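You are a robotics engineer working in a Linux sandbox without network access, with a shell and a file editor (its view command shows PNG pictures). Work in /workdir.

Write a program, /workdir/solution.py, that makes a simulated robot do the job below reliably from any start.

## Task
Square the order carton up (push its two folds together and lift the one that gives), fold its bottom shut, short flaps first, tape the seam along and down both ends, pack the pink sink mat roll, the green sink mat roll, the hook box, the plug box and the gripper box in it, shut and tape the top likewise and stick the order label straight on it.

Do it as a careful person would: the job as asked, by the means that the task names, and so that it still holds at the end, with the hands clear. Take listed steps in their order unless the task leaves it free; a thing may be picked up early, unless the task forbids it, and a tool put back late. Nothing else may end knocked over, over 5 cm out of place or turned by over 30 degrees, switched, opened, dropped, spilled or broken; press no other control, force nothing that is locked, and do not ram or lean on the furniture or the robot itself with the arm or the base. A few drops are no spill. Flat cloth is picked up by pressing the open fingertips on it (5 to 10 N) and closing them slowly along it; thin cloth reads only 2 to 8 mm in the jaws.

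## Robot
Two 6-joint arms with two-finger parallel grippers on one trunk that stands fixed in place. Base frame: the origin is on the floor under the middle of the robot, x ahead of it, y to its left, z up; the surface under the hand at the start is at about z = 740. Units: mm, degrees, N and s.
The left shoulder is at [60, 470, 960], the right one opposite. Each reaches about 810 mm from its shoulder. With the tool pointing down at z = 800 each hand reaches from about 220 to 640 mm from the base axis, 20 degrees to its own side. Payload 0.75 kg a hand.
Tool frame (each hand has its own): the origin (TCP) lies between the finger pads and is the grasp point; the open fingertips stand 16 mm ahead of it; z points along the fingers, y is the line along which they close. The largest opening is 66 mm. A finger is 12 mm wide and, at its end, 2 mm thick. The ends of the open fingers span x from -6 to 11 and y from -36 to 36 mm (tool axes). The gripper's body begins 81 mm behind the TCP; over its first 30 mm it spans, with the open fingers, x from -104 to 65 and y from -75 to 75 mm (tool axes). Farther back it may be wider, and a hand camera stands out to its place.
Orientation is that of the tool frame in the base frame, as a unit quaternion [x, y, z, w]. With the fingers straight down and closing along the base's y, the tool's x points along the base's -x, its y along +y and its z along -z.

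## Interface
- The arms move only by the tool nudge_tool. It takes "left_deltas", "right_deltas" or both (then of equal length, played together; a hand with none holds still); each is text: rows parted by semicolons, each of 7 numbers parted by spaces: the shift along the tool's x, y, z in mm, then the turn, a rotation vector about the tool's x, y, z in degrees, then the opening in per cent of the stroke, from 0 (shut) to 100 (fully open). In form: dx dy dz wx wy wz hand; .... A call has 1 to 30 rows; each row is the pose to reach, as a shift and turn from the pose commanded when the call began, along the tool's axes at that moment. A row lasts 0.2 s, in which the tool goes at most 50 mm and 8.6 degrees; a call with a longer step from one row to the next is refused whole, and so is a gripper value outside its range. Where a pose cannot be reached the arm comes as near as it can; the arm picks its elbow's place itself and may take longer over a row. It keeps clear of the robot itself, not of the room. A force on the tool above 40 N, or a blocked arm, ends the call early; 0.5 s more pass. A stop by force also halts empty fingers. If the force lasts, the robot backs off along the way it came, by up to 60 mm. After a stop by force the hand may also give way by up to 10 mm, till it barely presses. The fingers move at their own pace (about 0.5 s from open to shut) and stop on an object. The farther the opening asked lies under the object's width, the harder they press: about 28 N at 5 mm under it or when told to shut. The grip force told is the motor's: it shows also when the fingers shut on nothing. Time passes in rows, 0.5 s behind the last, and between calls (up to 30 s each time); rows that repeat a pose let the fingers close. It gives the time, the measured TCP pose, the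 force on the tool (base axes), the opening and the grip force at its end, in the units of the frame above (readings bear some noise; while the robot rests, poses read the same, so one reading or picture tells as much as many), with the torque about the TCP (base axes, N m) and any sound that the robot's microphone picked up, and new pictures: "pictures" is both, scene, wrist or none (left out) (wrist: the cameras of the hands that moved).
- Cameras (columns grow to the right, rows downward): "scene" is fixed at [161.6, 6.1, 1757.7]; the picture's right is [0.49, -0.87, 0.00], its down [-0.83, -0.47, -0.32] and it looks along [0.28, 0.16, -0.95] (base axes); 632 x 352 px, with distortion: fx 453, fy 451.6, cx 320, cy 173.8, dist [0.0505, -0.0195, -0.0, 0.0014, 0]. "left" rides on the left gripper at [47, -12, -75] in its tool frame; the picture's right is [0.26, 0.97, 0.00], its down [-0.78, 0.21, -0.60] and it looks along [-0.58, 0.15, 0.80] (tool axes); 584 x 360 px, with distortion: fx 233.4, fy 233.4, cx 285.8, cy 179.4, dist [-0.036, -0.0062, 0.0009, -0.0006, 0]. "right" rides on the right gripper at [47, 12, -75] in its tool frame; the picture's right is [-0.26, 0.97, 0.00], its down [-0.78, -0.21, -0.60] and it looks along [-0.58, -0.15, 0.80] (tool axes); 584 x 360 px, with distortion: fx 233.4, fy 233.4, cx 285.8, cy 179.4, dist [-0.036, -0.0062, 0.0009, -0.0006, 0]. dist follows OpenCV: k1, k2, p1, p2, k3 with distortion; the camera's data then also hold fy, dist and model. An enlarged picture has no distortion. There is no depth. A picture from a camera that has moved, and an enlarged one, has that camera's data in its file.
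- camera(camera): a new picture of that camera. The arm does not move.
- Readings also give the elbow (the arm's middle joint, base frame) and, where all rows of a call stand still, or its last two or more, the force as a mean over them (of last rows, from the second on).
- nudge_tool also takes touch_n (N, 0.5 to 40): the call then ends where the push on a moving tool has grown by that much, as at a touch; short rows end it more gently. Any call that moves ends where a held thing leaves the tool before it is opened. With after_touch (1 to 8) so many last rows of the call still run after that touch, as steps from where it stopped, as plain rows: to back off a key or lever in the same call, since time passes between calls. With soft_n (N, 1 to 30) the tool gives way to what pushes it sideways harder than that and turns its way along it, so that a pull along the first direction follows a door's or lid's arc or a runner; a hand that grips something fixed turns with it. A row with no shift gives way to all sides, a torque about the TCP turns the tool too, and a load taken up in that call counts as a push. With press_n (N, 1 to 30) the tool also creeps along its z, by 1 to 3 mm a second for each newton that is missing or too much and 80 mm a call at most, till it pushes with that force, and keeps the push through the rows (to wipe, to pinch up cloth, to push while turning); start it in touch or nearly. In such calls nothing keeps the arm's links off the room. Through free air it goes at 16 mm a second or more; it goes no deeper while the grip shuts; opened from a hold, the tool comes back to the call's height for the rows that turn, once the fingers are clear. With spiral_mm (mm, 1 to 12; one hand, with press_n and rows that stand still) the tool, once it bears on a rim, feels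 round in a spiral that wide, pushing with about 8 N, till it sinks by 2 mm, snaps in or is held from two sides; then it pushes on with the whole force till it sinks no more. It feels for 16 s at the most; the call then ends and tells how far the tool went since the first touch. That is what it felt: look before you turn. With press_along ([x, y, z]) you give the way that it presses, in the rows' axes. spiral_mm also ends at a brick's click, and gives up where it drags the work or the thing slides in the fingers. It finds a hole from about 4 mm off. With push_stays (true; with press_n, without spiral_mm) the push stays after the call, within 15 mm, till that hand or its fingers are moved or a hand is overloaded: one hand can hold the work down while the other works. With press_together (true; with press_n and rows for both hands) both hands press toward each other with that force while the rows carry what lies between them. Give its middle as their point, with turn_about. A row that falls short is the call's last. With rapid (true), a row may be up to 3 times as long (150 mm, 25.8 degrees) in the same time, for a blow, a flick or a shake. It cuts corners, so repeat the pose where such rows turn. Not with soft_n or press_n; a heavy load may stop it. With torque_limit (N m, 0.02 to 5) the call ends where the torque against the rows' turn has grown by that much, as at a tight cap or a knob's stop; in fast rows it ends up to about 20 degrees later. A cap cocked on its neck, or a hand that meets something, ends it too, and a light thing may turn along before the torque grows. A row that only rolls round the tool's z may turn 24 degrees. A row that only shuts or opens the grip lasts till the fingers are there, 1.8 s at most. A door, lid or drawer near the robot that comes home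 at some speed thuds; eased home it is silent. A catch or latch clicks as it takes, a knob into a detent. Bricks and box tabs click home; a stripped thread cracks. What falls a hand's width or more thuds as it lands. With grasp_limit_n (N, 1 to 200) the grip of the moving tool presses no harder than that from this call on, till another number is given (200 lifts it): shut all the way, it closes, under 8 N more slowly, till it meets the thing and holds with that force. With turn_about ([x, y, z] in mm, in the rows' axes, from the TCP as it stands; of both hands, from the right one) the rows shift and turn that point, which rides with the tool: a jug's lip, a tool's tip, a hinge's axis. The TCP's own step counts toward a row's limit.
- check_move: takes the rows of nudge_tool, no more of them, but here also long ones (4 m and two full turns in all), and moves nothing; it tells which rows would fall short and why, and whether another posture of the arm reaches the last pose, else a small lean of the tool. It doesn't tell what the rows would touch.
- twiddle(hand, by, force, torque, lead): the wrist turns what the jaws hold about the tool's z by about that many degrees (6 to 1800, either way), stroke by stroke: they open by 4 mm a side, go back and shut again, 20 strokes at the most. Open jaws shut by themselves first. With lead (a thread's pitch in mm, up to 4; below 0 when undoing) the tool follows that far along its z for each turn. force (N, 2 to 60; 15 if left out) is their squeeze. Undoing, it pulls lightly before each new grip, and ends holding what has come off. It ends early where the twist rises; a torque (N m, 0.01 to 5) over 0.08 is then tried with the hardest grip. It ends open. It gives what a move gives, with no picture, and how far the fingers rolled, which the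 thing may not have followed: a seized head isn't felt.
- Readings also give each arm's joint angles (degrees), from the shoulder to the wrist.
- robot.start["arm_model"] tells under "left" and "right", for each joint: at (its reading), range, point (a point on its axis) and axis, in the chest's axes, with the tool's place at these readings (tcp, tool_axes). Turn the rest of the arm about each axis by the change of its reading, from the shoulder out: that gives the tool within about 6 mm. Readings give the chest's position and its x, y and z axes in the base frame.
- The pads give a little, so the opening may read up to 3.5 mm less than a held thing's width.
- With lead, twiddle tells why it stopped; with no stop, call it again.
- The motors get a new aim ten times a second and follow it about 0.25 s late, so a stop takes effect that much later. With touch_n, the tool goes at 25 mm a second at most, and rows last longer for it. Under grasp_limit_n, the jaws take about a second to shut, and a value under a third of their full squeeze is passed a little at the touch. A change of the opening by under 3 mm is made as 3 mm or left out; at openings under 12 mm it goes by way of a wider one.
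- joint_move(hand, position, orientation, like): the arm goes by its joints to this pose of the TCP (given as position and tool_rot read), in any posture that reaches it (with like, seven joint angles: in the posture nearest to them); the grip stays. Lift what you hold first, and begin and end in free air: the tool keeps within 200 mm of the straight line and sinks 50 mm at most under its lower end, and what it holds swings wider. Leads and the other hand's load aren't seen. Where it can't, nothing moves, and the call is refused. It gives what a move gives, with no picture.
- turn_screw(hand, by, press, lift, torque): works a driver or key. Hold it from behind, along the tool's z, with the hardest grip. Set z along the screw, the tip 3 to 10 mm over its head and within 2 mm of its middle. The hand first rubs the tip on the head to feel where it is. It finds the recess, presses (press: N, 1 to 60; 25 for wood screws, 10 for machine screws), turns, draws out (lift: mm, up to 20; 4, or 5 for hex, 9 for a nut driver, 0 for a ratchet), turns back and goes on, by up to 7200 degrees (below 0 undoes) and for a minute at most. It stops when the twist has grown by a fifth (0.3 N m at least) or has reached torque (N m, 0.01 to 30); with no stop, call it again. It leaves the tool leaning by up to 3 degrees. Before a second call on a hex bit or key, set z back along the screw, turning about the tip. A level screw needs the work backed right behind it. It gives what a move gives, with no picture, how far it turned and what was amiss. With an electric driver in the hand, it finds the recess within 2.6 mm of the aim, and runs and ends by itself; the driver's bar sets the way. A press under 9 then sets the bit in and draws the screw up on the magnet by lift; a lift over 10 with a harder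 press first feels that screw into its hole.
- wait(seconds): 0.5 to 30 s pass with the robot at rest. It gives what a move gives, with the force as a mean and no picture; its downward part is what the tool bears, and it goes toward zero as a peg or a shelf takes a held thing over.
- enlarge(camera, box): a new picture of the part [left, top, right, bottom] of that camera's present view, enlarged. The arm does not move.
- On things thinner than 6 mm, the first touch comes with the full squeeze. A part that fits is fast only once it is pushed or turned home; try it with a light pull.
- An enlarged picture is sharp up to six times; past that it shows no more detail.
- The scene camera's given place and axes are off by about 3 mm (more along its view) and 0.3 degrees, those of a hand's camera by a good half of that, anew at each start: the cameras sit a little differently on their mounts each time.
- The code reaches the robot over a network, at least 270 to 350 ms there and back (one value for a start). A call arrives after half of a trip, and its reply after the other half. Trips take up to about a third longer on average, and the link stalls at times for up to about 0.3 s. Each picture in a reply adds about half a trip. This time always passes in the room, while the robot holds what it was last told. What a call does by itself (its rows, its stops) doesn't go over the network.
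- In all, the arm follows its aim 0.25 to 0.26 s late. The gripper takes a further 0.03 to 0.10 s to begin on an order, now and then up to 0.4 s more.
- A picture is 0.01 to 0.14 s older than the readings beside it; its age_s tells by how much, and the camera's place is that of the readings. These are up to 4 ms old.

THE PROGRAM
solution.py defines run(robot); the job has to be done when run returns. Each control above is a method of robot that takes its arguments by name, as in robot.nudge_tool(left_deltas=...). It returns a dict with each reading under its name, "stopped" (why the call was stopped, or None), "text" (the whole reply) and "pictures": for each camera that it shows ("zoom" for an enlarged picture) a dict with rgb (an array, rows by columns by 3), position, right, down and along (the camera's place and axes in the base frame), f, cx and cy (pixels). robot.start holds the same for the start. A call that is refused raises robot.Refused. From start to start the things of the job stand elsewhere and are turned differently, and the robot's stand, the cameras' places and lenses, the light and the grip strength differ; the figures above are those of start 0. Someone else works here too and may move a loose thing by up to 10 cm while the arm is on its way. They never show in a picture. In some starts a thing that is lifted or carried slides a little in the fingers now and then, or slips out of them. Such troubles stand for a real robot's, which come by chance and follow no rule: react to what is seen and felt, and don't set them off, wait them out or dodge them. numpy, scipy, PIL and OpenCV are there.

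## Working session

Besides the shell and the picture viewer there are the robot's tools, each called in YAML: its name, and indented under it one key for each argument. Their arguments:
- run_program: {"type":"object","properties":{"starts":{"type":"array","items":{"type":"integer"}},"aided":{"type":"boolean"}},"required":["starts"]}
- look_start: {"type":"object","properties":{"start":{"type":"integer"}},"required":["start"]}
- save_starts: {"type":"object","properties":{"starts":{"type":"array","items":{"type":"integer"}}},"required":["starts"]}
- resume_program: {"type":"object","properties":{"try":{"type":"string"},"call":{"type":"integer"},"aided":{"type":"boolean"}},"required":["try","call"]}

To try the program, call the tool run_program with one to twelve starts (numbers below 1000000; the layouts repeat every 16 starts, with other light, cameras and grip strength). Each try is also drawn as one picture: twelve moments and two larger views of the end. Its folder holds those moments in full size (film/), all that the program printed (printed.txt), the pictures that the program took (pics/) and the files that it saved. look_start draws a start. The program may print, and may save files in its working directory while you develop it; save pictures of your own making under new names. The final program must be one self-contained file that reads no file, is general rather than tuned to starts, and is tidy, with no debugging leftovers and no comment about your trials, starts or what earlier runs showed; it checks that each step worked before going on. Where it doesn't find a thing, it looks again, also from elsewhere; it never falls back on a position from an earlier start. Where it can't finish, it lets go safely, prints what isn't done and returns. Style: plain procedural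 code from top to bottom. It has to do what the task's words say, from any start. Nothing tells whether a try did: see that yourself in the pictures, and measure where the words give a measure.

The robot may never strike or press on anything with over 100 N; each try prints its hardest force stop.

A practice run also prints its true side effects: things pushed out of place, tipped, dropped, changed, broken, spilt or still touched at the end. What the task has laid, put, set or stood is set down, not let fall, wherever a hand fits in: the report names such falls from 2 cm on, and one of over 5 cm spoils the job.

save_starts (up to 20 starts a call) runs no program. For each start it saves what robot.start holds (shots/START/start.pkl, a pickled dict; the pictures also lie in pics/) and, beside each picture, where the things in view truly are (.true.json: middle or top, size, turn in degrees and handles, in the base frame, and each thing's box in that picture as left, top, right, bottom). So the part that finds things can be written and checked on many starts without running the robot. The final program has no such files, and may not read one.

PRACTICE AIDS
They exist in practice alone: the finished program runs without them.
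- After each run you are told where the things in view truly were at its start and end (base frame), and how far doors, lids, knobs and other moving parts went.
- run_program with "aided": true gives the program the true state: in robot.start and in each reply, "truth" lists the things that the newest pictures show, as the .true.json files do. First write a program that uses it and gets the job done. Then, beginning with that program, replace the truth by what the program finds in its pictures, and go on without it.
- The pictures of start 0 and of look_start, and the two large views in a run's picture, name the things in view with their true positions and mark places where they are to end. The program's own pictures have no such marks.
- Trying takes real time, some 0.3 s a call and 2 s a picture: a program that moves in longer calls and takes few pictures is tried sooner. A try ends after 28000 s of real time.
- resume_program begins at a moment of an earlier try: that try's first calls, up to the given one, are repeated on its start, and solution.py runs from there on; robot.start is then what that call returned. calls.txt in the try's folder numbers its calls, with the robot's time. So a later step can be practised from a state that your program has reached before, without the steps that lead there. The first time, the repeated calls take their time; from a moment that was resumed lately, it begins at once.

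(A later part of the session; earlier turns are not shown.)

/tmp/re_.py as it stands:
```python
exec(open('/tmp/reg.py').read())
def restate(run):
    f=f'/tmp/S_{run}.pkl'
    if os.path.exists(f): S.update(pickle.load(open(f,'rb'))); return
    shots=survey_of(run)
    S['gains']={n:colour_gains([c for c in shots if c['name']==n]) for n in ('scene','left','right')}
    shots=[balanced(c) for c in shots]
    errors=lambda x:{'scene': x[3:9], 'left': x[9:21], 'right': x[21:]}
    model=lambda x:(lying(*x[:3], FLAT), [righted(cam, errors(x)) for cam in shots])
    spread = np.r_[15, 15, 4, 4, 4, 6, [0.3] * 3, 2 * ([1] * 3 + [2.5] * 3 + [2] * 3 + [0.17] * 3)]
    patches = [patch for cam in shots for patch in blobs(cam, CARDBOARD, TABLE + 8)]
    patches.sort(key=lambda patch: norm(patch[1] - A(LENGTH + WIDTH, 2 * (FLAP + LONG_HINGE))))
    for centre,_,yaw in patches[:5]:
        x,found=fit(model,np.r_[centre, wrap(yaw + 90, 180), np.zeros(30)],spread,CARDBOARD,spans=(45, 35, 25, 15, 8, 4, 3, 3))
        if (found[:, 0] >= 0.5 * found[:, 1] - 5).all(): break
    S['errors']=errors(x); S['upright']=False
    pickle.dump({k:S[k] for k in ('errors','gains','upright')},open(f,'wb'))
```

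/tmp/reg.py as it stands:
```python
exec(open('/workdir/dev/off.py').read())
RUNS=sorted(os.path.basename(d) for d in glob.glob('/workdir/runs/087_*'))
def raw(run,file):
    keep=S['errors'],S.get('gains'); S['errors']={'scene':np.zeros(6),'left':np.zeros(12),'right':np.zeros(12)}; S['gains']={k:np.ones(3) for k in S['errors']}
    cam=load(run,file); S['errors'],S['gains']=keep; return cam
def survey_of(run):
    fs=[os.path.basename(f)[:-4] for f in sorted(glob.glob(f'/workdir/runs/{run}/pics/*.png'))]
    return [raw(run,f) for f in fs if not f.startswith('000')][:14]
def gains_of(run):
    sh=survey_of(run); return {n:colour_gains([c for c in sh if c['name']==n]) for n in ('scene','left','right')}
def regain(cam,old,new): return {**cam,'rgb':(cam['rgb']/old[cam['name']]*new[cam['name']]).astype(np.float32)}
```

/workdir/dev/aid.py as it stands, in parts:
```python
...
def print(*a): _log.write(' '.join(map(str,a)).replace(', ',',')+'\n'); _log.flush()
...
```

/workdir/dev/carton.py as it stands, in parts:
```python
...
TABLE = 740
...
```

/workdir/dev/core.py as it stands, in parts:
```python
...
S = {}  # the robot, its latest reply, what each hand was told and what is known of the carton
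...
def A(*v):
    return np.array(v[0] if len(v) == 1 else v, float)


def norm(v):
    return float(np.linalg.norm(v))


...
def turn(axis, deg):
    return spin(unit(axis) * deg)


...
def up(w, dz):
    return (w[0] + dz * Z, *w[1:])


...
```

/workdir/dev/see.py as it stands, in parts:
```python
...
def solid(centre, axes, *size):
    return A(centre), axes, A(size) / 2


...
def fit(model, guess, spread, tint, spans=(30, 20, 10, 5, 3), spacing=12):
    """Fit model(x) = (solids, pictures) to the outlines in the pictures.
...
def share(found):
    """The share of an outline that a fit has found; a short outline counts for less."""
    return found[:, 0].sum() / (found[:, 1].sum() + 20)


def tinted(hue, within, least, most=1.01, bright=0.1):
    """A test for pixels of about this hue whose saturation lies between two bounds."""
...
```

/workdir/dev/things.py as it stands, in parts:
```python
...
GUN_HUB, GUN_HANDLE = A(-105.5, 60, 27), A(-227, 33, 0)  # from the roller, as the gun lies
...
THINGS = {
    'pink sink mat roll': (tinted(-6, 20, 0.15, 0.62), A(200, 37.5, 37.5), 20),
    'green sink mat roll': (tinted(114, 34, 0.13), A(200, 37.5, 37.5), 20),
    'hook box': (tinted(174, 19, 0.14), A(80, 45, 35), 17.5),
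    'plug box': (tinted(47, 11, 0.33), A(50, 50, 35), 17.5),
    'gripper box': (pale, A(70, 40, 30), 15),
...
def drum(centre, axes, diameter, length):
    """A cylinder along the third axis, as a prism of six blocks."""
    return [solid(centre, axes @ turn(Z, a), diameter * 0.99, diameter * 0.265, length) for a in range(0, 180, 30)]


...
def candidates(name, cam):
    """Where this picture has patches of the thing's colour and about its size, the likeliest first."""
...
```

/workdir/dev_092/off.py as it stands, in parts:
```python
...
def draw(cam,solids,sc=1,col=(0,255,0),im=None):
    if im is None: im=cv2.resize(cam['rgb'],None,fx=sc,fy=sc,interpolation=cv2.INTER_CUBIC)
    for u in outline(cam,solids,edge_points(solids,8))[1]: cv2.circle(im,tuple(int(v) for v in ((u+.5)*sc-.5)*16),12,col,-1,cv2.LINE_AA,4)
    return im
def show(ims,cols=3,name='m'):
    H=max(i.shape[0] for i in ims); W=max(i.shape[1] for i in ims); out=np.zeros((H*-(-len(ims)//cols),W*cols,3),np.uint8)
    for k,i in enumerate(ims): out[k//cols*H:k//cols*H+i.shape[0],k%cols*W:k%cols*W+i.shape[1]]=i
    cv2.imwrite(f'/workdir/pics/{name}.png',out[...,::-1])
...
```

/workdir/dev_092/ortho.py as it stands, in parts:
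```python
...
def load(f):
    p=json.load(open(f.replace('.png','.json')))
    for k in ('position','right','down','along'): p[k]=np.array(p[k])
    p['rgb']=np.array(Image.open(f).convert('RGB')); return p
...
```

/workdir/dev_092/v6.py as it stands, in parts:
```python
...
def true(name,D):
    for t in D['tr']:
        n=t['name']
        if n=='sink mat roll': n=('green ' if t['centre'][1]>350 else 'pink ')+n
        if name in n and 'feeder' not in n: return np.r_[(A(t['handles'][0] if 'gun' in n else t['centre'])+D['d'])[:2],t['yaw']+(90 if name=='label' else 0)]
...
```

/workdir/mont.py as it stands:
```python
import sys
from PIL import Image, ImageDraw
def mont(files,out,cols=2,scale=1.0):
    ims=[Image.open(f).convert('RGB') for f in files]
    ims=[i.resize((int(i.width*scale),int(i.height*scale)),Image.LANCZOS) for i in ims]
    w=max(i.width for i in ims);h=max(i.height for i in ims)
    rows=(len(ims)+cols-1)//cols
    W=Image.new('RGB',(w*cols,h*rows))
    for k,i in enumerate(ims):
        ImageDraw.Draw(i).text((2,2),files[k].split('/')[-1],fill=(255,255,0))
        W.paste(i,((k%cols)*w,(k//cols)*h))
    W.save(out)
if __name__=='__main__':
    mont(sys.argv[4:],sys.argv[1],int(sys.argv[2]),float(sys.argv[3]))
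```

View /workdir/pics/m.png

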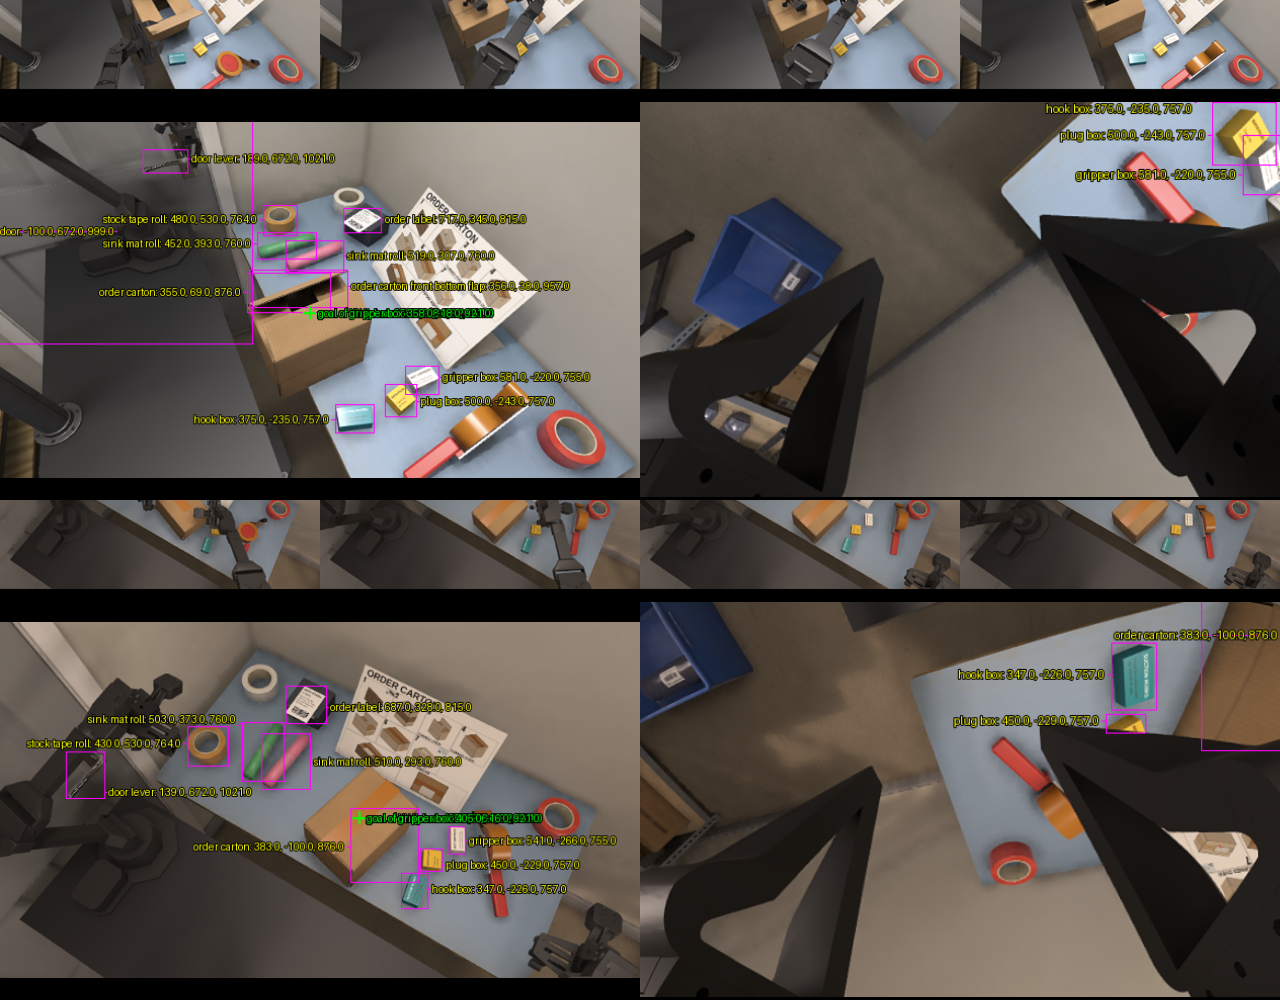

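```bash
cd /workdir && python3 mont.py pics/m.png 3 0.9 runs/093_start107/pics/{215_right,216_zoom,217_left,375_right,376_zoom,377_left,387_right}.png runs/093_start101/pics/$(ls runs/093_start101/pics | grep png | sed -n '/^2[123]/p' | grep right | head -1) runs/093_start101/pics/$(ls runs/093_start101/pics | grep png | sed -n '/^2[234]/p' | grep zoom | head -1)
```

```text
(no output)
```

View /workdir/pics/m.png

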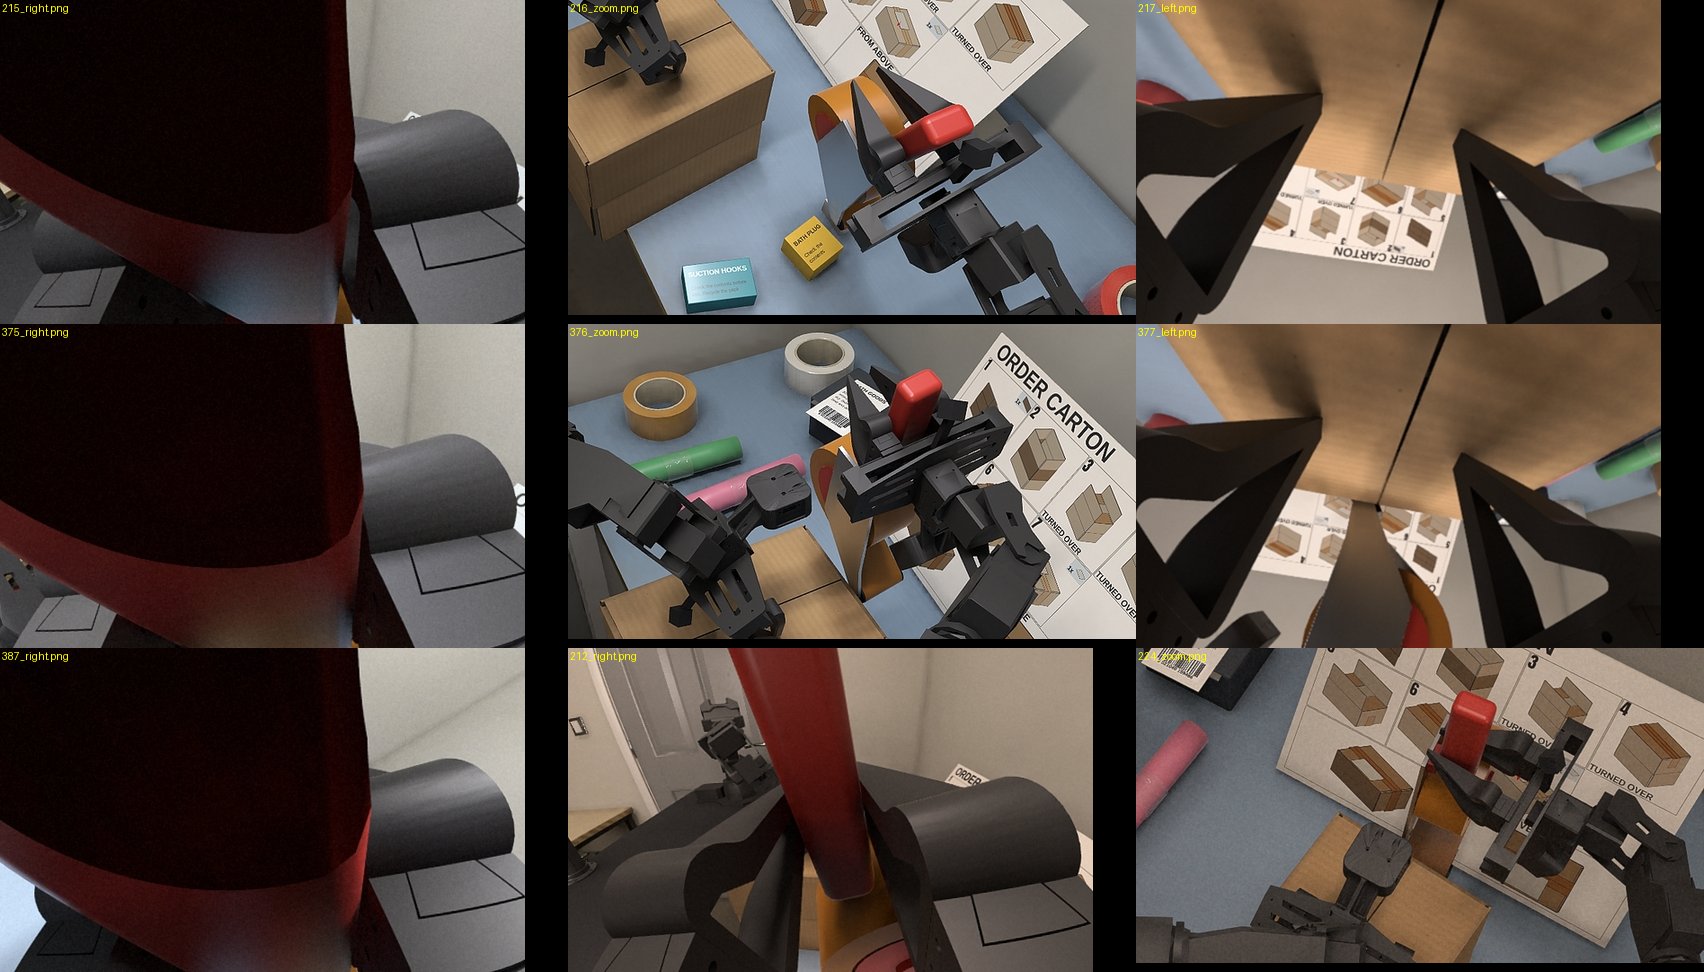

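```bash
cd /workdir && python3 - <<'P'
import glob,re,numpy as np
for d in sorted(glob.glob('runs/09[02]_*')):
    L=open(glob.glob(d+'/**/log.txt',recursive=True)[0]).read()
    g=[(eval(a),eval(b)) for a,b in re.findall(r'note grasp (\[.*?\]) (\[.*?\])',L)]
    if not g: continue
    sh=np.array([b[0]/(b[1]+20) for a,b in g]); G=np.array([a for a,b in g])
    w=[int(x) for x in re.findall(r'^gun up.*\|r .* w(\d+)',L,re.M)]
    w0=[int(x) for x in re.findall(r'^gun t.*\|r .* w(\d+)',L,re.M)]
    wr=[int(x) for x in re.findall(r'^roll .*\|r .* w(\d+)',L,re.M)]
    print(d[5:],len(g),'share',np.round(np.sort(sh)[[0,1,2,len(g)//2]],2),'out',G[:,2].min(),G[:,2].max(),'w0',w0,'up',w,'roll',min(wr or [0]),max(wr or [0]))
P
python3 - <<'P'
import json,glob
t=json.load(open(glob.glob('/workdir/shots/5/**/*scene*.true.json',recursive=True)[0]))
for x in (t if isinstance(t,list) else t['things']):
    if 'gun' in x['name'] or 'tape' in x['name']: print(x)
P
```

```text
090_start16 46 share [0.66 0.67 0.68 0.77] out -2.1 4.6 w0 [22, 20, 22, 22] up [22, 20, 22, 22] roll 19 23
090_start17 47 share [0.65 0.7  0.71 0.78] out -2.9 20.8 w0 [22, 22, 22, 22, 22] up [22, 22, 21, 22, 22] roll 20 24
090_start19 48 share [0.69 0.7  0.72 0.78] out -6.0 1.2 w0 [20, 22, 20, 20] up [20, 22, 20, 20] roll 20 23
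090_start22 24 share [0.78 0.78 0.79 0.81] out 0.7 3.9 w0 [22, 22] up [22, 22] roll 22 23
090_start24 80 share [0.67 0.68 0.7  0.76] out 1.4 10.9 w0 [22, 22, 22, 22, 22, 22, 22, 22] up [22, 21, 22, 22, 22, 22, 22, 22] roll 21 24
090_start25 48 share [0.6  0.66 0.7  0.77] out -3.0 2.1 w0 [20, 20, 20, 20] up [20, 20, 20, 20] roll 20 22
090_start26 50 share [0.6  0.75 0.75 0.8 ] out -2.9 2.3 w0 [22, 22, 22, 22, 22] up [22, 22, 22, 0, 22] roll 21 24
090_start27 48 share [0.65 0.67 0.68 0.78] out -4.7 20.7 w0 [22, 21, 22, 20, 20] up [22, 20, 22, 20, 19] roll 19 24
090_start39 44 share [0.66 0.68 0.69 0.76] out -6.2 1.0 w0 [20, 20, 20, 20] up [20, 20, 20, 20] roll 18 21
090_start42 61 share [0.71 0.74 0.74 0.8 ] out -2.0 4.9 w0 [22, 22, 22, 22, 20] up [22, 22, 22, 22, 20] roll 20 24
090_start50 55 share [0.68 0.72 0.72 0.79] out -7.8 0.9 w0 [20, 20, 22, 20, 20, 20] up [20, 19, 20, 19, 20] roll 18 22
092_start17 55 share [0.63 0.67 0.68 0.77] out -5.4 3.4 w0 [22, 22, 22, 22, 22] up [22, 22, 22, 19, 22] roll 19 24
092_start18 55 share [0.71 0.72 0.73 0.78] out 0.4 5.2 w0 [20, 21, 21, 20, 21] up [20, 21, 21, 20, 22] roll 20 23
092_start22 46 share [0.77 0.77 0.77 0.81] out -2.3 3.1 w0 [22, 22, 21, 22] up [22, 22, 20, 22] roll 20 23
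092_start26 83 share [0.62 0.65 0.69 0.81] out -7.6 8.9 w0 [22, 22, 20, 22, 22, 22, 22] up [22, 22, 20, 22, 22, 22, 22] roll 18 23
092_start28 55 share [0.73 0.73 0.73 0.8 ] out 2.8 6.7 w0 [22, 22, 22, 22, 22] up [22, 22, 22, 22, 22] roll 22 23
092_start30 44 share [0.74 0.75 0.75 0.81] out -1.7 2.9 w0 [20, 20, 22, 20] up [20, 20, 22, 20] roll 20 22
092_start31 46 share [0.74 0.75 0.76 0.8 ] out -3.0 2.4 w0 [22, 22, 22, 22, 22] up [22, 22, 22, 22] roll 21 23
092_start33 48 share [0.61 0.72 0.73 0.81] out -7.2 1.5 w0 [22, 22, 22, 22] up [22, 22, 22, 22] roll 20 24
092_start37 50 share [0.73 0.74 0.75 0.8 ] out -3.1 3.9 w0 [22, 22, 22, 22] up [22, 22, 22, 22] roll 20 24
092_start43 57 share [0.67 0.68 0.69 0.78] out -3.1 2.4 w0 [22, 22, 22, 22, 22, 22] up [22, 21, 22, 22, 22] roll 20 24
092_start50 22 share [0.69 0.74 0.76 0.79] out -1.7 26.1 w0 [20, 22, 20] up [20, 22] roll 19 23
092_start51 51 share [0.52 0.64 0.66 0.78] out -1.7 3.2 w0 [20, 22, 22, 22, 22] up [20, 22, 22, 22, 22] roll 20 24
{'name': 'stock tape roll', 'centre': [430.0, 530.0, 764.0], 'size': [116.0, 116.0, 48.0], 'yaw': -90.0, 'tilt': 0, 'foot_top_z': [740.0, 788.0], 'box': [144, 151, 188, 193]}
```

```bash
cd /workdir && cat dev/calib.py dev/full.py dev/e46.py; grep -n "find(\|search(\|recognise(\|hover(\|THINGS\|shape(" dev/{open_up,close,tape,pack,label,carton,calib}.py; grep -n "def withdraw" -A14 dev/*.py | head -30
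```

```text
# ---------------------------------------------------------------- calibration

DOWN = frame(-Z, -X)
WORK = A(430, 20, 780)

# Postures of the left arm from which its camera sees the flat carton; the right arm mirrors them.
VIEWS = A([[10, 22, 112, -100, 58, -103], [-35, 47, 53, -38, 60, -100], [-78, 36, 66, 30, 68, -57],
           [-42, 19, 96, 0, 65, 8], [-65, 3, 122, 70, 44, 74], [-9, 48, 50, -23, 101, 121]])


def parking(hand):
    """The pose at rest in which the arm hides the least of the table from the scene camera."""
    def rest(waist, out, high):
        M = turn(Z, waist)
        return S['shoulder'][hand] + M @ A(out, -25, high), M @ DOWN, 100

    def hidden(place):
        covered = first_hit(lens, pixels, arm_solids(hand, *place[:2], 66)) >= 0
        return covered @ weights + norm(place[0] - folded[0][0]) / 12000

    lens = with_arrays(S['lens'])
    points = np.mgrid[270:660:20, -450:451:20, 760:901:140].reshape(3, -1).T
    weights = np.where(abs(points[:, 1]) < 200, 3, points[:, 2] < 800)
    pixels, weights = project(lens, points), weights / weights.sum()
    folded = [rest(waist, 190, 160) for waist in (0, -30, -60, -90)]
    stretched = [rest(waist, 480, 40) for waist in (-60, -90, -120) if hand == 'right']
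    return min(folded + stretched, key=hidden)


def park(*hands):
    move(step=45, deg=8, **{h: [up(at(h), max(0, 1000 - at(h)[0][2]))] for h in hands})
    move(step=45, deg=8, **{h: swing(h, parking(h)) for h in hands})


def survey():
    shots = [picture('scene', WORK, 230)]
    for h in HANDS:
        for q in VIEWS * A(SIDE[h], 1, 1, SIDE[h], 1, SIDE[h]):
            go(h, *swing(h, tool_at(h, q)), step=45, deg=8, hold=2)
            shots.append(picture(h))
        park(h)
    return shots + [picture('scene', WORK, 230)]


def colour_gains(cams):
    """Gains that give the table its true colour in a camera's pictures: it is the bluest large thing there."""
    x, y = np.mgrid[320:630:8, -560:561:8].reshape(2, -1)
    colours = []
    for cam in cams:
        pixels = project(cam, np.column_stack([x, y, np.full(len(x), TABLE)]))
        pixels = pixels[in_picture(cam, pixels) & (first_hit(cam, pixels, cam['hiding']) < 0)].astype(int)
        colours.append(cam['rgb'][pixels[:, 1], pixels[:, 0]] + 1.0)
    colours = np.vstack(colours)
    blue = np.log(colours[:, 2] / colours[:, 0])
    return A(120, 130, 138) / np.median(colours[abs(blue - np.percentile(blue, 80)) < 0.08], 0)


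def calibrate():
    """Find the errors of the joints' readings and of the cameras' mounts from views of the flat carton."""
    def errors(x):
        return {'scene': x[3:9], 'left': x[9:21], 'right': x[21:]}

    def model(x):
        return lying(*x[:3], FLAT), [righted(cam, errors(x)) for cam in shots]

    spread = np.r_[15, 15, 4, 4, 4, 6, [0.3] * 3, 2 * ([1] * 3 + [2.5] * 3 + [2] * 3 + [0.17] * 3)]
    park(*HANDS)
    for _ in range(3):
        shots = survey()
        S['gains'] = {name: colour_gains([cam for cam in shots if cam['name'] == name]) for name in S['errors']}
        shots = [balanced(cam) for cam in shots]
        patches = [patch for cam in shots for patch in blobs(cam, CARDBOARD, TABLE + 8)]
        patches.sort(key=lambda patch: norm(patch[1] - A(LENGTH + WIDTH, 2 * (FLAP + LONG_HINGE))))
        for centre, _, yaw in patches[:5]:
            guess = np.r_[centre, wrap(yaw + 90, 180), np.zeros(30)]
            x, found = fit(model, guess, spread, CARDBOARD, spans=(45, 35, 25, 15, 8, 4, 3, 3))
            T('calib', f1(x), i0(100 * found[:, 0] / (found[:, 1] + 1e-9)))
            if (found[:, 0] >= 0.5 * found[:, 1] - 5).all():
                S['errors'], S['carton'] = errors(x), np.r_[x[:3], FLAT]
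                S['aim'], S['trim'] = {h: pose(h) for h in HANDS}, {h: np.zeros(6) for h in HANDS}
                return
    raise Trouble('the flat carton was not found')
def run(robot):
    begin(robot); S['robot']=Proxy(robot); S['upright']=False
    job()
_send=send
def send(rows,options):
    before={h:reading(h)[0] for h in HANDS}
    r=_send(rows,options)
    x=[l for l in S['reply']['text'].split('\n') if l.strip() and not l.startswith(('left_','right_','time_s','chest','truth'))]
    if VERB[0]: print('  send',list(rows),len(next(iter(rows.values()))),'gap',[ (i0(apart(S['told'][h],reading(h))),round(norm(S['told'][h][0]-reading(h)[0]))) for h in HANDS],'idle',[f1(reading(h)[0]-before[h]) for h in HANDS if h not in rows],'|'.join(x)[:300])
    return r
VERB=[0]
_sq=squeeze
def squeeze(*a,**k):
    VERB[0]=1
    return _sq(*a,**k)
def run(robot):
    resume(robot)
    lay_out()
    start_fold(3.5)
    wait(1)
    for h in HANDS: S['told'][h]=S['told'][h]
    go('right',(A(330,-300,800),DOWN,0))
    go('right',(A(300,-130,775),DOWN,0))
    go('right',(A(300,-130,700),DOWN,0),give=0,step=6,options=dict(touch_n=5))
    go('right',(A(300,-130,800),DOWN,0))
dev/open_up.py:33:    for name in list(THINGS)[:5]:
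dev/open_up.py:35:            solids = shape(name, *place)
dev/tape.py:69:        return tinted(29, 11, 0.58)(rgb) | THINGS['tape gun'][0](rgb)
dev/tape.py:123:        place = hover('tape gun', 'right', lambda place, rise: up(gun_rolled(place, 0, 90), rise + 10))
dev/tape.py:174:        place = recognise('tape gun', view('right'), home)
dev/tape.py:175:        drift = home - (find('tape gun', 'right') if place is None else place)
dev/pack.py:70:    _, size, middle = THINGS[name]
dev/pack.py:83:    hand, size = GOODS[name][0], THINGS[name][1]
dev/pack.py:99:    place = hover(name, hand, lambda place, rise: best_grasp(name, place, rise))
dev/pack.py:121:    grip(hand, min(100, (THINGS[name][1][1] + 9) / 0.66))
dev/pack.py:143:    tint, size, _ = THINGS[name]
dev/label.py:5:LABEL = THINGS['label'][1]
dev/label.py:32:    place = hover('label', 'left', lambda place, rise: before(place, 35, rise - 25, 40))
dev/calib.py:24:    points = np.mgrid[270:660:20, -450:451:20, 760:901:140].reshape(3, -1).T
dev/calib.py:49:    x, y = np.mgrid[320:630:8, -560:561:8].reshape(2, -1)
dev/close.py:25:def withdraw(*hands):
dev/close.py-26-    """Open the fingers, draw them back and park the hands."""
dev/close.py-27-    move(hold=2, give=0, **{h: [at(h, 100)] for h in hands})
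dev/close.py-28-    move(step=15, give=0, **{h: [back(at(h), 70)] for h in hands})
dev/close.py-29-    park(*hands)
dev/close.py-30-
dev/close.py-31-
dev/close.py-32-def take_long_flaps(where):
dev/close.py-33-    """Pinch both long flaps and set the carton square on a spot by them."""
dev/close.py-34-    def long_flaps(C, e, t):
dev/close.py-35-        return {h: flap(C + side * (WIDTH + BOARD) / 2 * t + 4 * Z, side * np.cross(Z, e), -e, 0, 10)
dev/close.py-36-                for h, side in SIDE.items()}
dev/close.py-37-
dev/close.py-38-    for _ in range(3):
dev/close.py-39-        both, angle = long_flaps(*place()), -S['carton'][6:].mean()
```

```bash
cd /workdir && cp -r dev dev_093 && cat > /tmp/t1.py <<'P'
exec(open('/tmp/re_.py').read())
RED=THINGS['tape gun'][0]
def GT(rgb): return tinted(29, 11, 0.58)(rgb) | RED(rgb)
RESTS={0:(0,29),90:(7,18),-90:(22,34),180:(0,28)}
def parts(centre,axes):
    return ([solid(centre + axes @ GUN_HANDLE, axes, 126, *size) for size in ((22, 24), (16, 30))]
            + drum(centre + axes @ (GUN_HUB * A(1, 1, 0)), axes, 108, 48)
            + [solid(centre + axes @ A(-34, 39, 0), axes @ turn(Z, -62), 100, 1, 48)] + drum(centre, axes, 25, 48))
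def rest(x,y,yaw,pitch,high,roll):
    axes=turn(Z,yaw)@turn(Y,-pitch)@turn(X,roll)
    return A(x,y,TABLE+high)-axes@GUN_HANDLE,axes
def plate(c,a): return [solid(c+a@A(-85,35,-27.5),a,170,70,3)]
THINGS['handle']=(RED,A(126,30,22),25)
ims=[]
for run,files,roll,g in (('093_start101',['422_zoom','429_right','432_right','426_right'],90,None),('093_start107',['399_right','407_right','410_right','413_right','403_right','420_zoom'],-90,None)):
    restate(run); S['panels']=[]
    cams=[load(run,f) for f in files]
    c=[candidates('handle',cam) for cam in cams]; print(c)
    g=c[0][0]
    def model(x):
        r=rest(*x,roll); return parts(*r),[{**cam,'hiding':cam['hiding']+plate(*r)} for cam in cams]
    x,found=fit(model,np.r_[g,RESTS[roll]],(15,15,15,5,10),GT,spans=(25,15,8,4,3),spacing=6)
    print(x,found)
    for cam in cams:
        im=draw(u8(cam),parts(*rest(*x,roll))); im=draw({**u8(cam),'hiding':[]},plate(*rest(*x,roll)),col=(255,255,0),im=im); ims.append(im)
show(ims,3)
P
python3 /tmp/t1.py
```

```text
[[array([ 497.79, -436.58,   13.66])], [array([ 505.67, -439.29,   11.27]), array([ 687.03, -408.98,   11.  ])], [array([ 501.46, -437.91,    8.79]), array([ 786.15, -537.91,   13.17]), array([ 648.38, -439.06,    9.39]), array([ 739.86, -435.33,  -71.42])], [array([ 651.  , -393.89,   14.09]), array([ 706.42, -479.17,   12.29]), array([ 770.35, -423.61,   15.14]), array([ 548.33, -417.32,  -27.86])]]
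[ 502.8  -436.68   14.94    5.51   20.74] [[123. 142.]
 [ 83.  98.]
 [132. 157.]
 [ 46.  62.]]
[[array([ 484.27, -389.64,    6.5 ]), array([ 786.65, -492.12,   88.05])], [array([ 510.71, -398.4 ,   -0.71]), array([ 650.47, -364.15,   -4.97]), array([ 493.56, -395.53,   -6.98])], [array([ 483.5 , -404.88,  -18.52]), array([ 618.64, -379.03,  -20.15]), array([ 791.28, -555.9 ,  -33.77])], [array([ 488.13, -394.07,   -6.76]), array([ 775.83, -509.66,  -67.98]), array([ 615.77, -360.04,    1.52])], [array([ 497.64, -394.05,    4.27]), array([ 515.82, -393.49,    3.01]), array([ 724.95, -443.23,   30.98])], [array([ 481.19, -394.21,    6.57])]]
[ 476.45 -390.42    5.4    20.14   35.95] [[ 52.  72.]
 [113. 140.]
 [107. 115.]
 [114. 159.]
 [ 47.  86.]
 [135. 166.]]
```

View /workdir/pics/m.png

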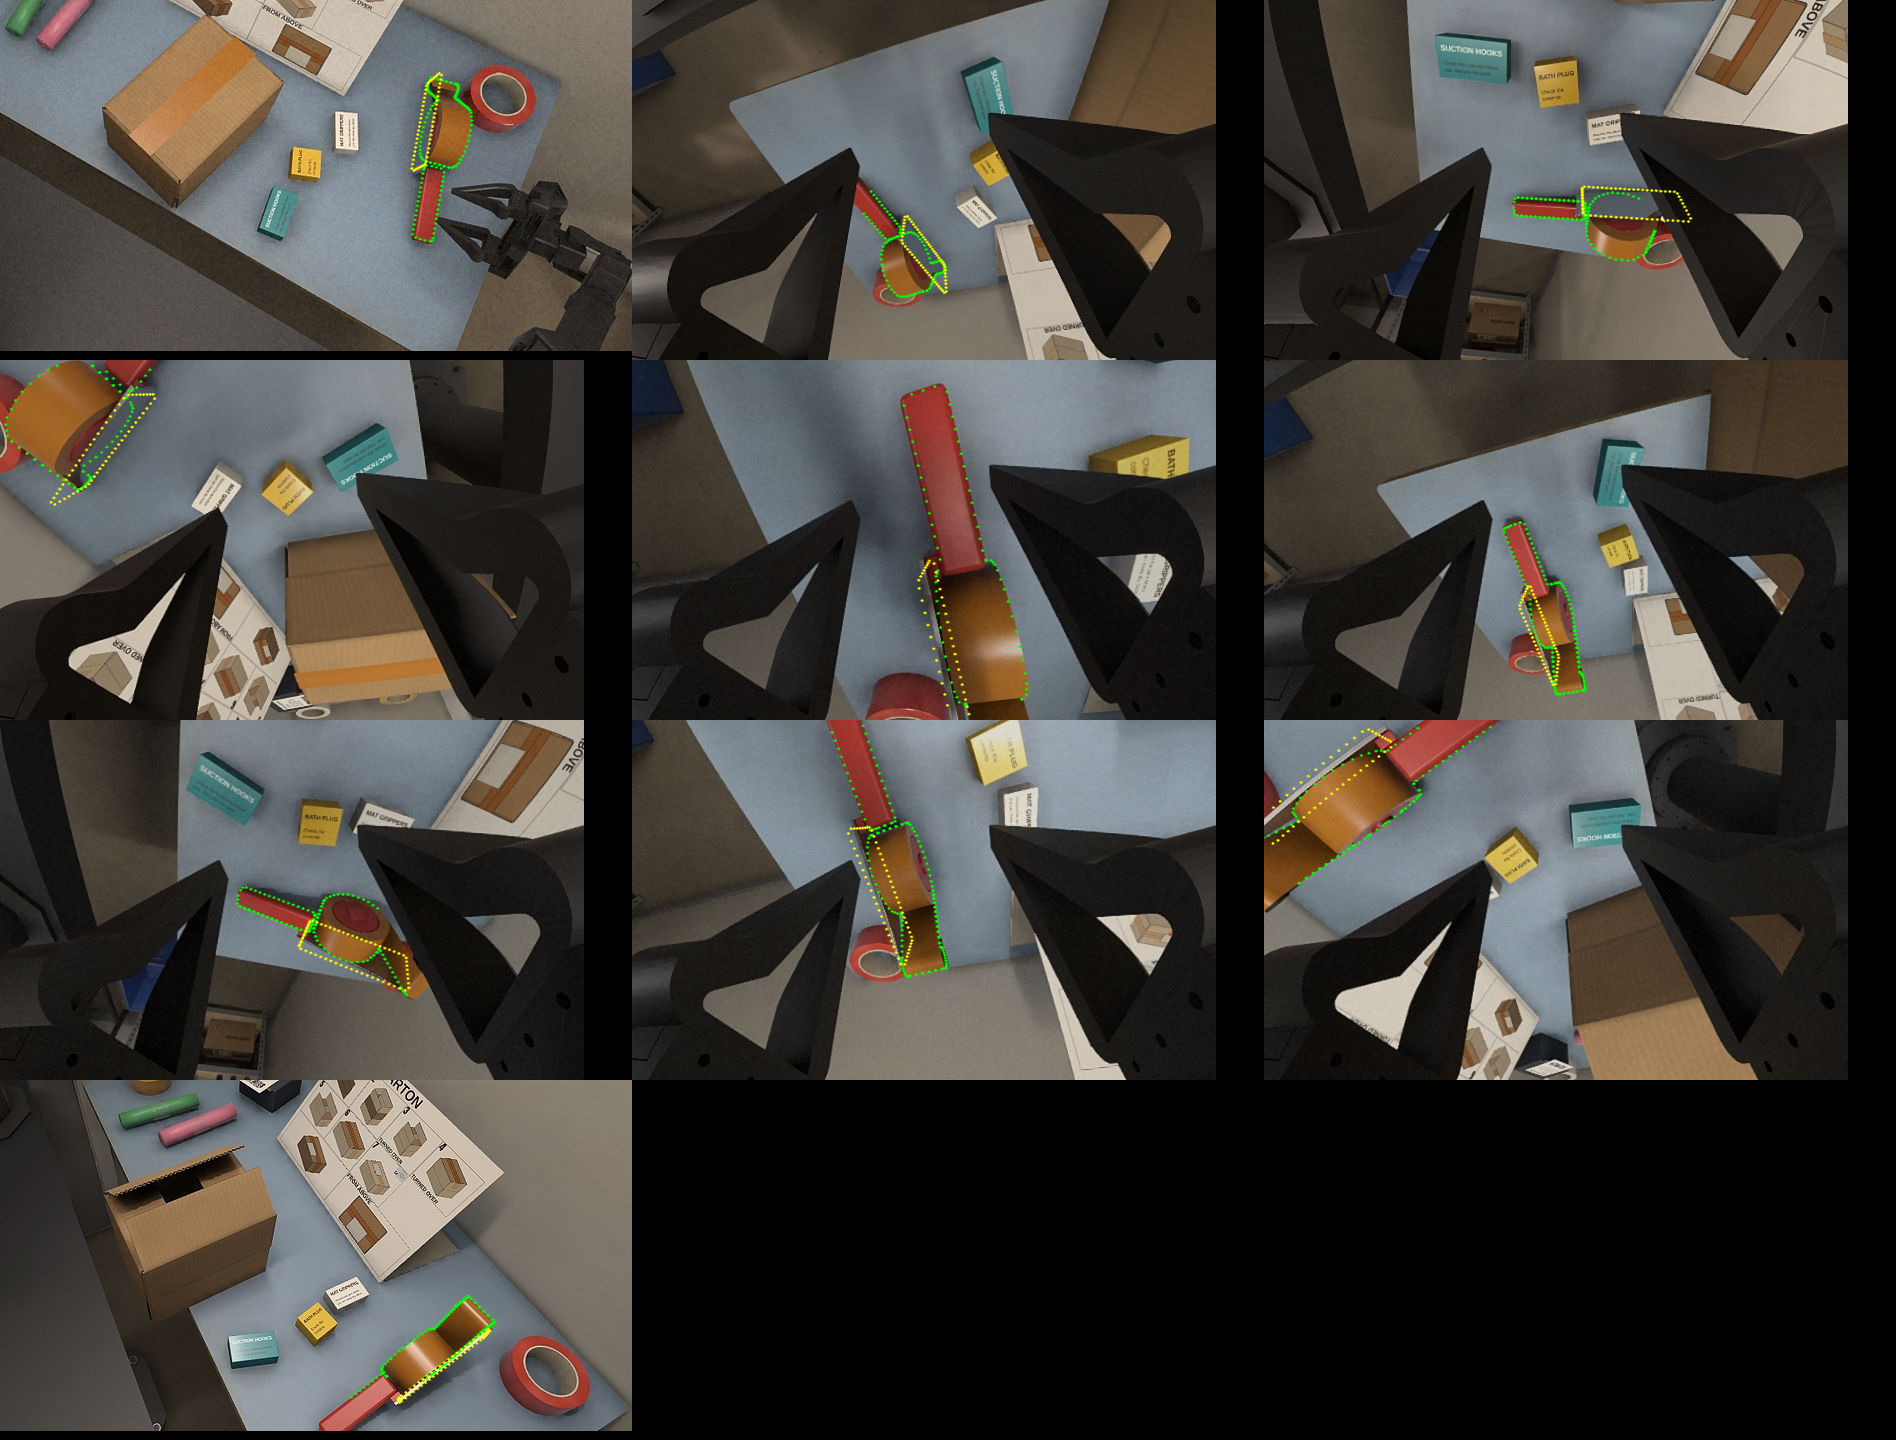

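```bash
cd /workdir && cat > /tmp/t2.py <<'P'
exec(open('/tmp/re_.py').read())
RED=THINGS['tape gun'][0]
def GT(rgb): return tinted(29, 11, 0.58)(rgb) | RED(rgb)
RESTS={0:(0,29),90:(6,20),-90:(20,36),180:(0,28)}
def parts(centre,axes):
    return ([solid(centre + axes @ GUN_HANDLE, axes, 126, *size) for size in ((22, 24), (16, 30))]
            + drum(centre + axes @ (GUN_HUB * A(1, 1, 0)), axes, 108, 48)
            + [solid(centre + axes @ A(-34, 39, 0), axes @ turn(Z, -62), 100, 1, 48)] + drum(centre, axes, 25, 48))
def rest(x,y,yaw,roll):
    pitch,high=RESTS[roll]
    axes=turn(Z,yaw)@turn(Y,-pitch)@turn(X,roll)
    return A(x,y,TABLE+high)-axes@GUN_HANDLE,axes
def plate(c,a): return [solid(c+a@A(-85,35,-27.5),a,170,70,3)]
THINGS['handle']=(RED,A(126,30,22),25)
def one(cam,g,roll):
    def model(x):
        r=rest(*x,roll); return parts(*r),[{**cam,'hiding':cam['hiding']+plate(*r)}]
    return fit(model,g,(15,15,15),GT,spans=(25,15,8,4,3),spacing=6)
for run,files in (('093_start101',['422_zoom','429_right','432_right','426_right','421_right','436_right','439_right','443_right']),('093_start107',['399_right','407_right','410_right','413_right','403_right','420_zoom','400_zoom','416_right','193_zoom','194_zoom','196_zoom','200_right','203_right'])):
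    restate(run); S['panels']=[]
    for f in files:
        cam=load(run,f); t=time.time()
        out={}
        for g in candidates('handle',cam):
            for more in (0,180):
                for roll in RESTS:
                    x,found=one(cam,g+A(0,0,more),roll)
                    if share(found)>out.get(roll,(0,))[0]: out[roll]=(round(float(share(found)),2),int(found[0,0]),np.round(x).astype(int).tolist())
        print(run[-3:],f,round(time.time()-t),sorted(((v[0],v[1],k,v[2]) for k,v in out.items()),reverse=True)[:3])
P
python3 /tmp/t2.py
```

```text
101 422_zoom 1 [(0.75, 120, 90, [502, -437, 15]), (0.42, 87, 0, [493, -440, 12]), (0.39, 78, -90, [493, -439, 6])]
101 429_right 2 [(0.7, 83, 90, [501, -438, 15]), (0.46, 59, 0, [687, -412, 189]), (0.44, 51, -90, [513, -425, 176])]
101 432_right 3 [(0.73, 129, 90, [504, -437, 15]), (0.66, 100, 0, [499, -429, 9]), (0.58, 79, -90, [496, -423, 29])]
101 426_right 3 [(0.34, 12, -90, [707, -480, 183]), (0.32, 12, 90, [708, -488, 187]), (0.3, 11, 0, [707, -481, 191])]
101 421_right 0 []
101 436_right 3 [(0.4, 37, 90, [781, -438, 179]), (0.35, 22, 0, [783, -431, 185]), (0.33, 31, -90, [639, -405, 21])]
101 439_right 2 [(0.7, 83, 90, [502, -438, 15]), (0.45, 53, 0, [686, -411, 192]), (0.43, 50, -90, [509, -426, 176])]
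101 443_right 3 [(0.74, 128, 90, [505, -437, 15]), (0.66, 99, 0, [499, -429, 9]), (0.56, 73, 180, [484, -432, 189])]
107 399_right 1 [(0.62, 58, -90, [475, -390, 6]), (0.52, 65, 90, [492, -388, 5]), (0.35, 22, 0, [799, -483, 96])]
107 407_right 2 [(0.73, 351, 90, [671, -374, -14]), (0.68, 109, -90, [475, -391, 6]), (0.47, 80, 0, [521, -403, -14])]
107 410_right 2 [(0.52, 84, 90, [476, -403, -8]), (0.5, 82, 180, [476, -397, -13]), (0.48, 95, 0, [476, -394, -10])]
107 413_right 2 [(0.52, 34, 90, [483, -394, 181]), (0.52, 34, -90, [484, -390, 177]), (0.5, 58, 180, [487, -398, -1])]
107 403_right 2 [(0.49, 29, -90, [493, -390, 181]), (0.46, 27, 90, [492, -391, 183]), (0.42, 52, 180, [503, -390, -1])]
107 420_zoom 1 [(0.68, 119, -90, [461, -392, 5]), (0.52, 97, 90, [474, -389, 6]), (0.37, 23, 180, [484, -395, 3])]
107 400_zoom 0 []
107 416_right 0 []
107 193_zoom 1 [(0.29, 14, 180, [605, -343, -23]), (0.19, 15, 0, [605, -341, -18]), (0.13, 11, 90, [607, -326, -33])]
107 194_zoom 2 [(0.39, 81, 90, [435, -396, 6]), (0.26, 14, -90, [582, -364, 231]), (0.25, 35, 0, [457, -410, 11])]
107 196_zoom 2 [(0.25, 31, 0, [457, -412, 11]), (0.22, 29, 90, [458, -383, 3]), (0.19, 25, 180, [592, -359, -29])]
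107 200_right 2 [(0.75, 60, 180, [450, -397, 185]), (0.75, 60, 0, [450, -397, 185]), (0.37, 23, -90, [456, -391, 183])]
107 203_right 3 [(0.71, 50, 180, [449, -397, 185]), (0.69, 48, 0, [449, -397, 185]), (0.5, 40, -90, [461, -400, 185])]
```

```bash
cd /workdir && python3 - <<'P'
s=open('/tmp/t2.py').read().split('def one')[0]
s+='''
def one(cams,g,roll):
    def model(x):
        r=rest(*x,roll); return parts(*r),[{**cam,'hiding':cam['hiding']+plate(*r)} for cam in cams]
    return fit(model,g,(15,15,15),GT,spans=(25,15,8,4,3),spacing=6)
ims=[]
for run,files in (('093_start101',['422_zoom','426_right','429_right','432_right','436_right']),('093_start107',['400_zoom','403_right','407_right','410_right','413_right','416_right']),('093_start107',['420_zoom','424_right','427_right','430_right','433_right','436_right']),('093_start107',['194_zoom','196_zoom','200_right'])):
    restate(run); S['panels']=[]
    cams=[load(run,f) for f in files]; t=time.time(); out=[]
    gs=[]
    for cam in cams:
        for g in candidates('handle',cam)[:2]:
            if all(norm(g-o)>15 for o in gs): gs.append(g)
    for g in gs:
        for more in (0,180):
            for roll in RESTS:
                x,found=one(cams,g+A(0,0,more),roll)
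                out.append((round(float(share(found)),2),int(found[:,0].sum()),roll,np.round(x).astype(int).tolist()))
    out.sort(reverse=True); best={}
    for o in out: best.setdefault((o[2],round(o[3][2]/90)),o)
    print(run[-3:],len(gs),round(time.time()-t),list(best.values())[:4])
for cam in cams: ims.append(draw(u8(cam),parts(*rest(450,-397,5,0))))
show(ims)
'''
open('/tmp/t3.py','w').write(s)
P
python3 /tmp/t3.py
```

```text
101 5 15 [(0.8, 439, 90, [503, -437, 15]), (0.41, 165, 90, [502, -437, 185]), (0.39, 149, 0, [494, -430, 191]), (0.36, 205, -90, [499, -437, 4])]
107 6 21 [(0.65, 567, -90, [477, -391, 5]), (0.33, 186, 180, [504, -397, 1]), (0.32, 226, 90, [481, -394, 9]), (0.32, 114, -90, [485, -391, 174])]
107 8 27 [(0.73, 702, -90, [477, -391, 5]), (0.47, 342, 90, [483, -393, 7]), (0.41, 213, 180, [476, -397, -1]), (0.35, 230, 0, [515, -405, -13])]
107 4 7 [(0.75, 60, 0, [450, -397, 185]), (0.67, 60, 180, [450, -397, 185]), (0.37, 134, 0, [452, -397, 4]), (0.25, 97, 90, [458, -393, 6])]
```

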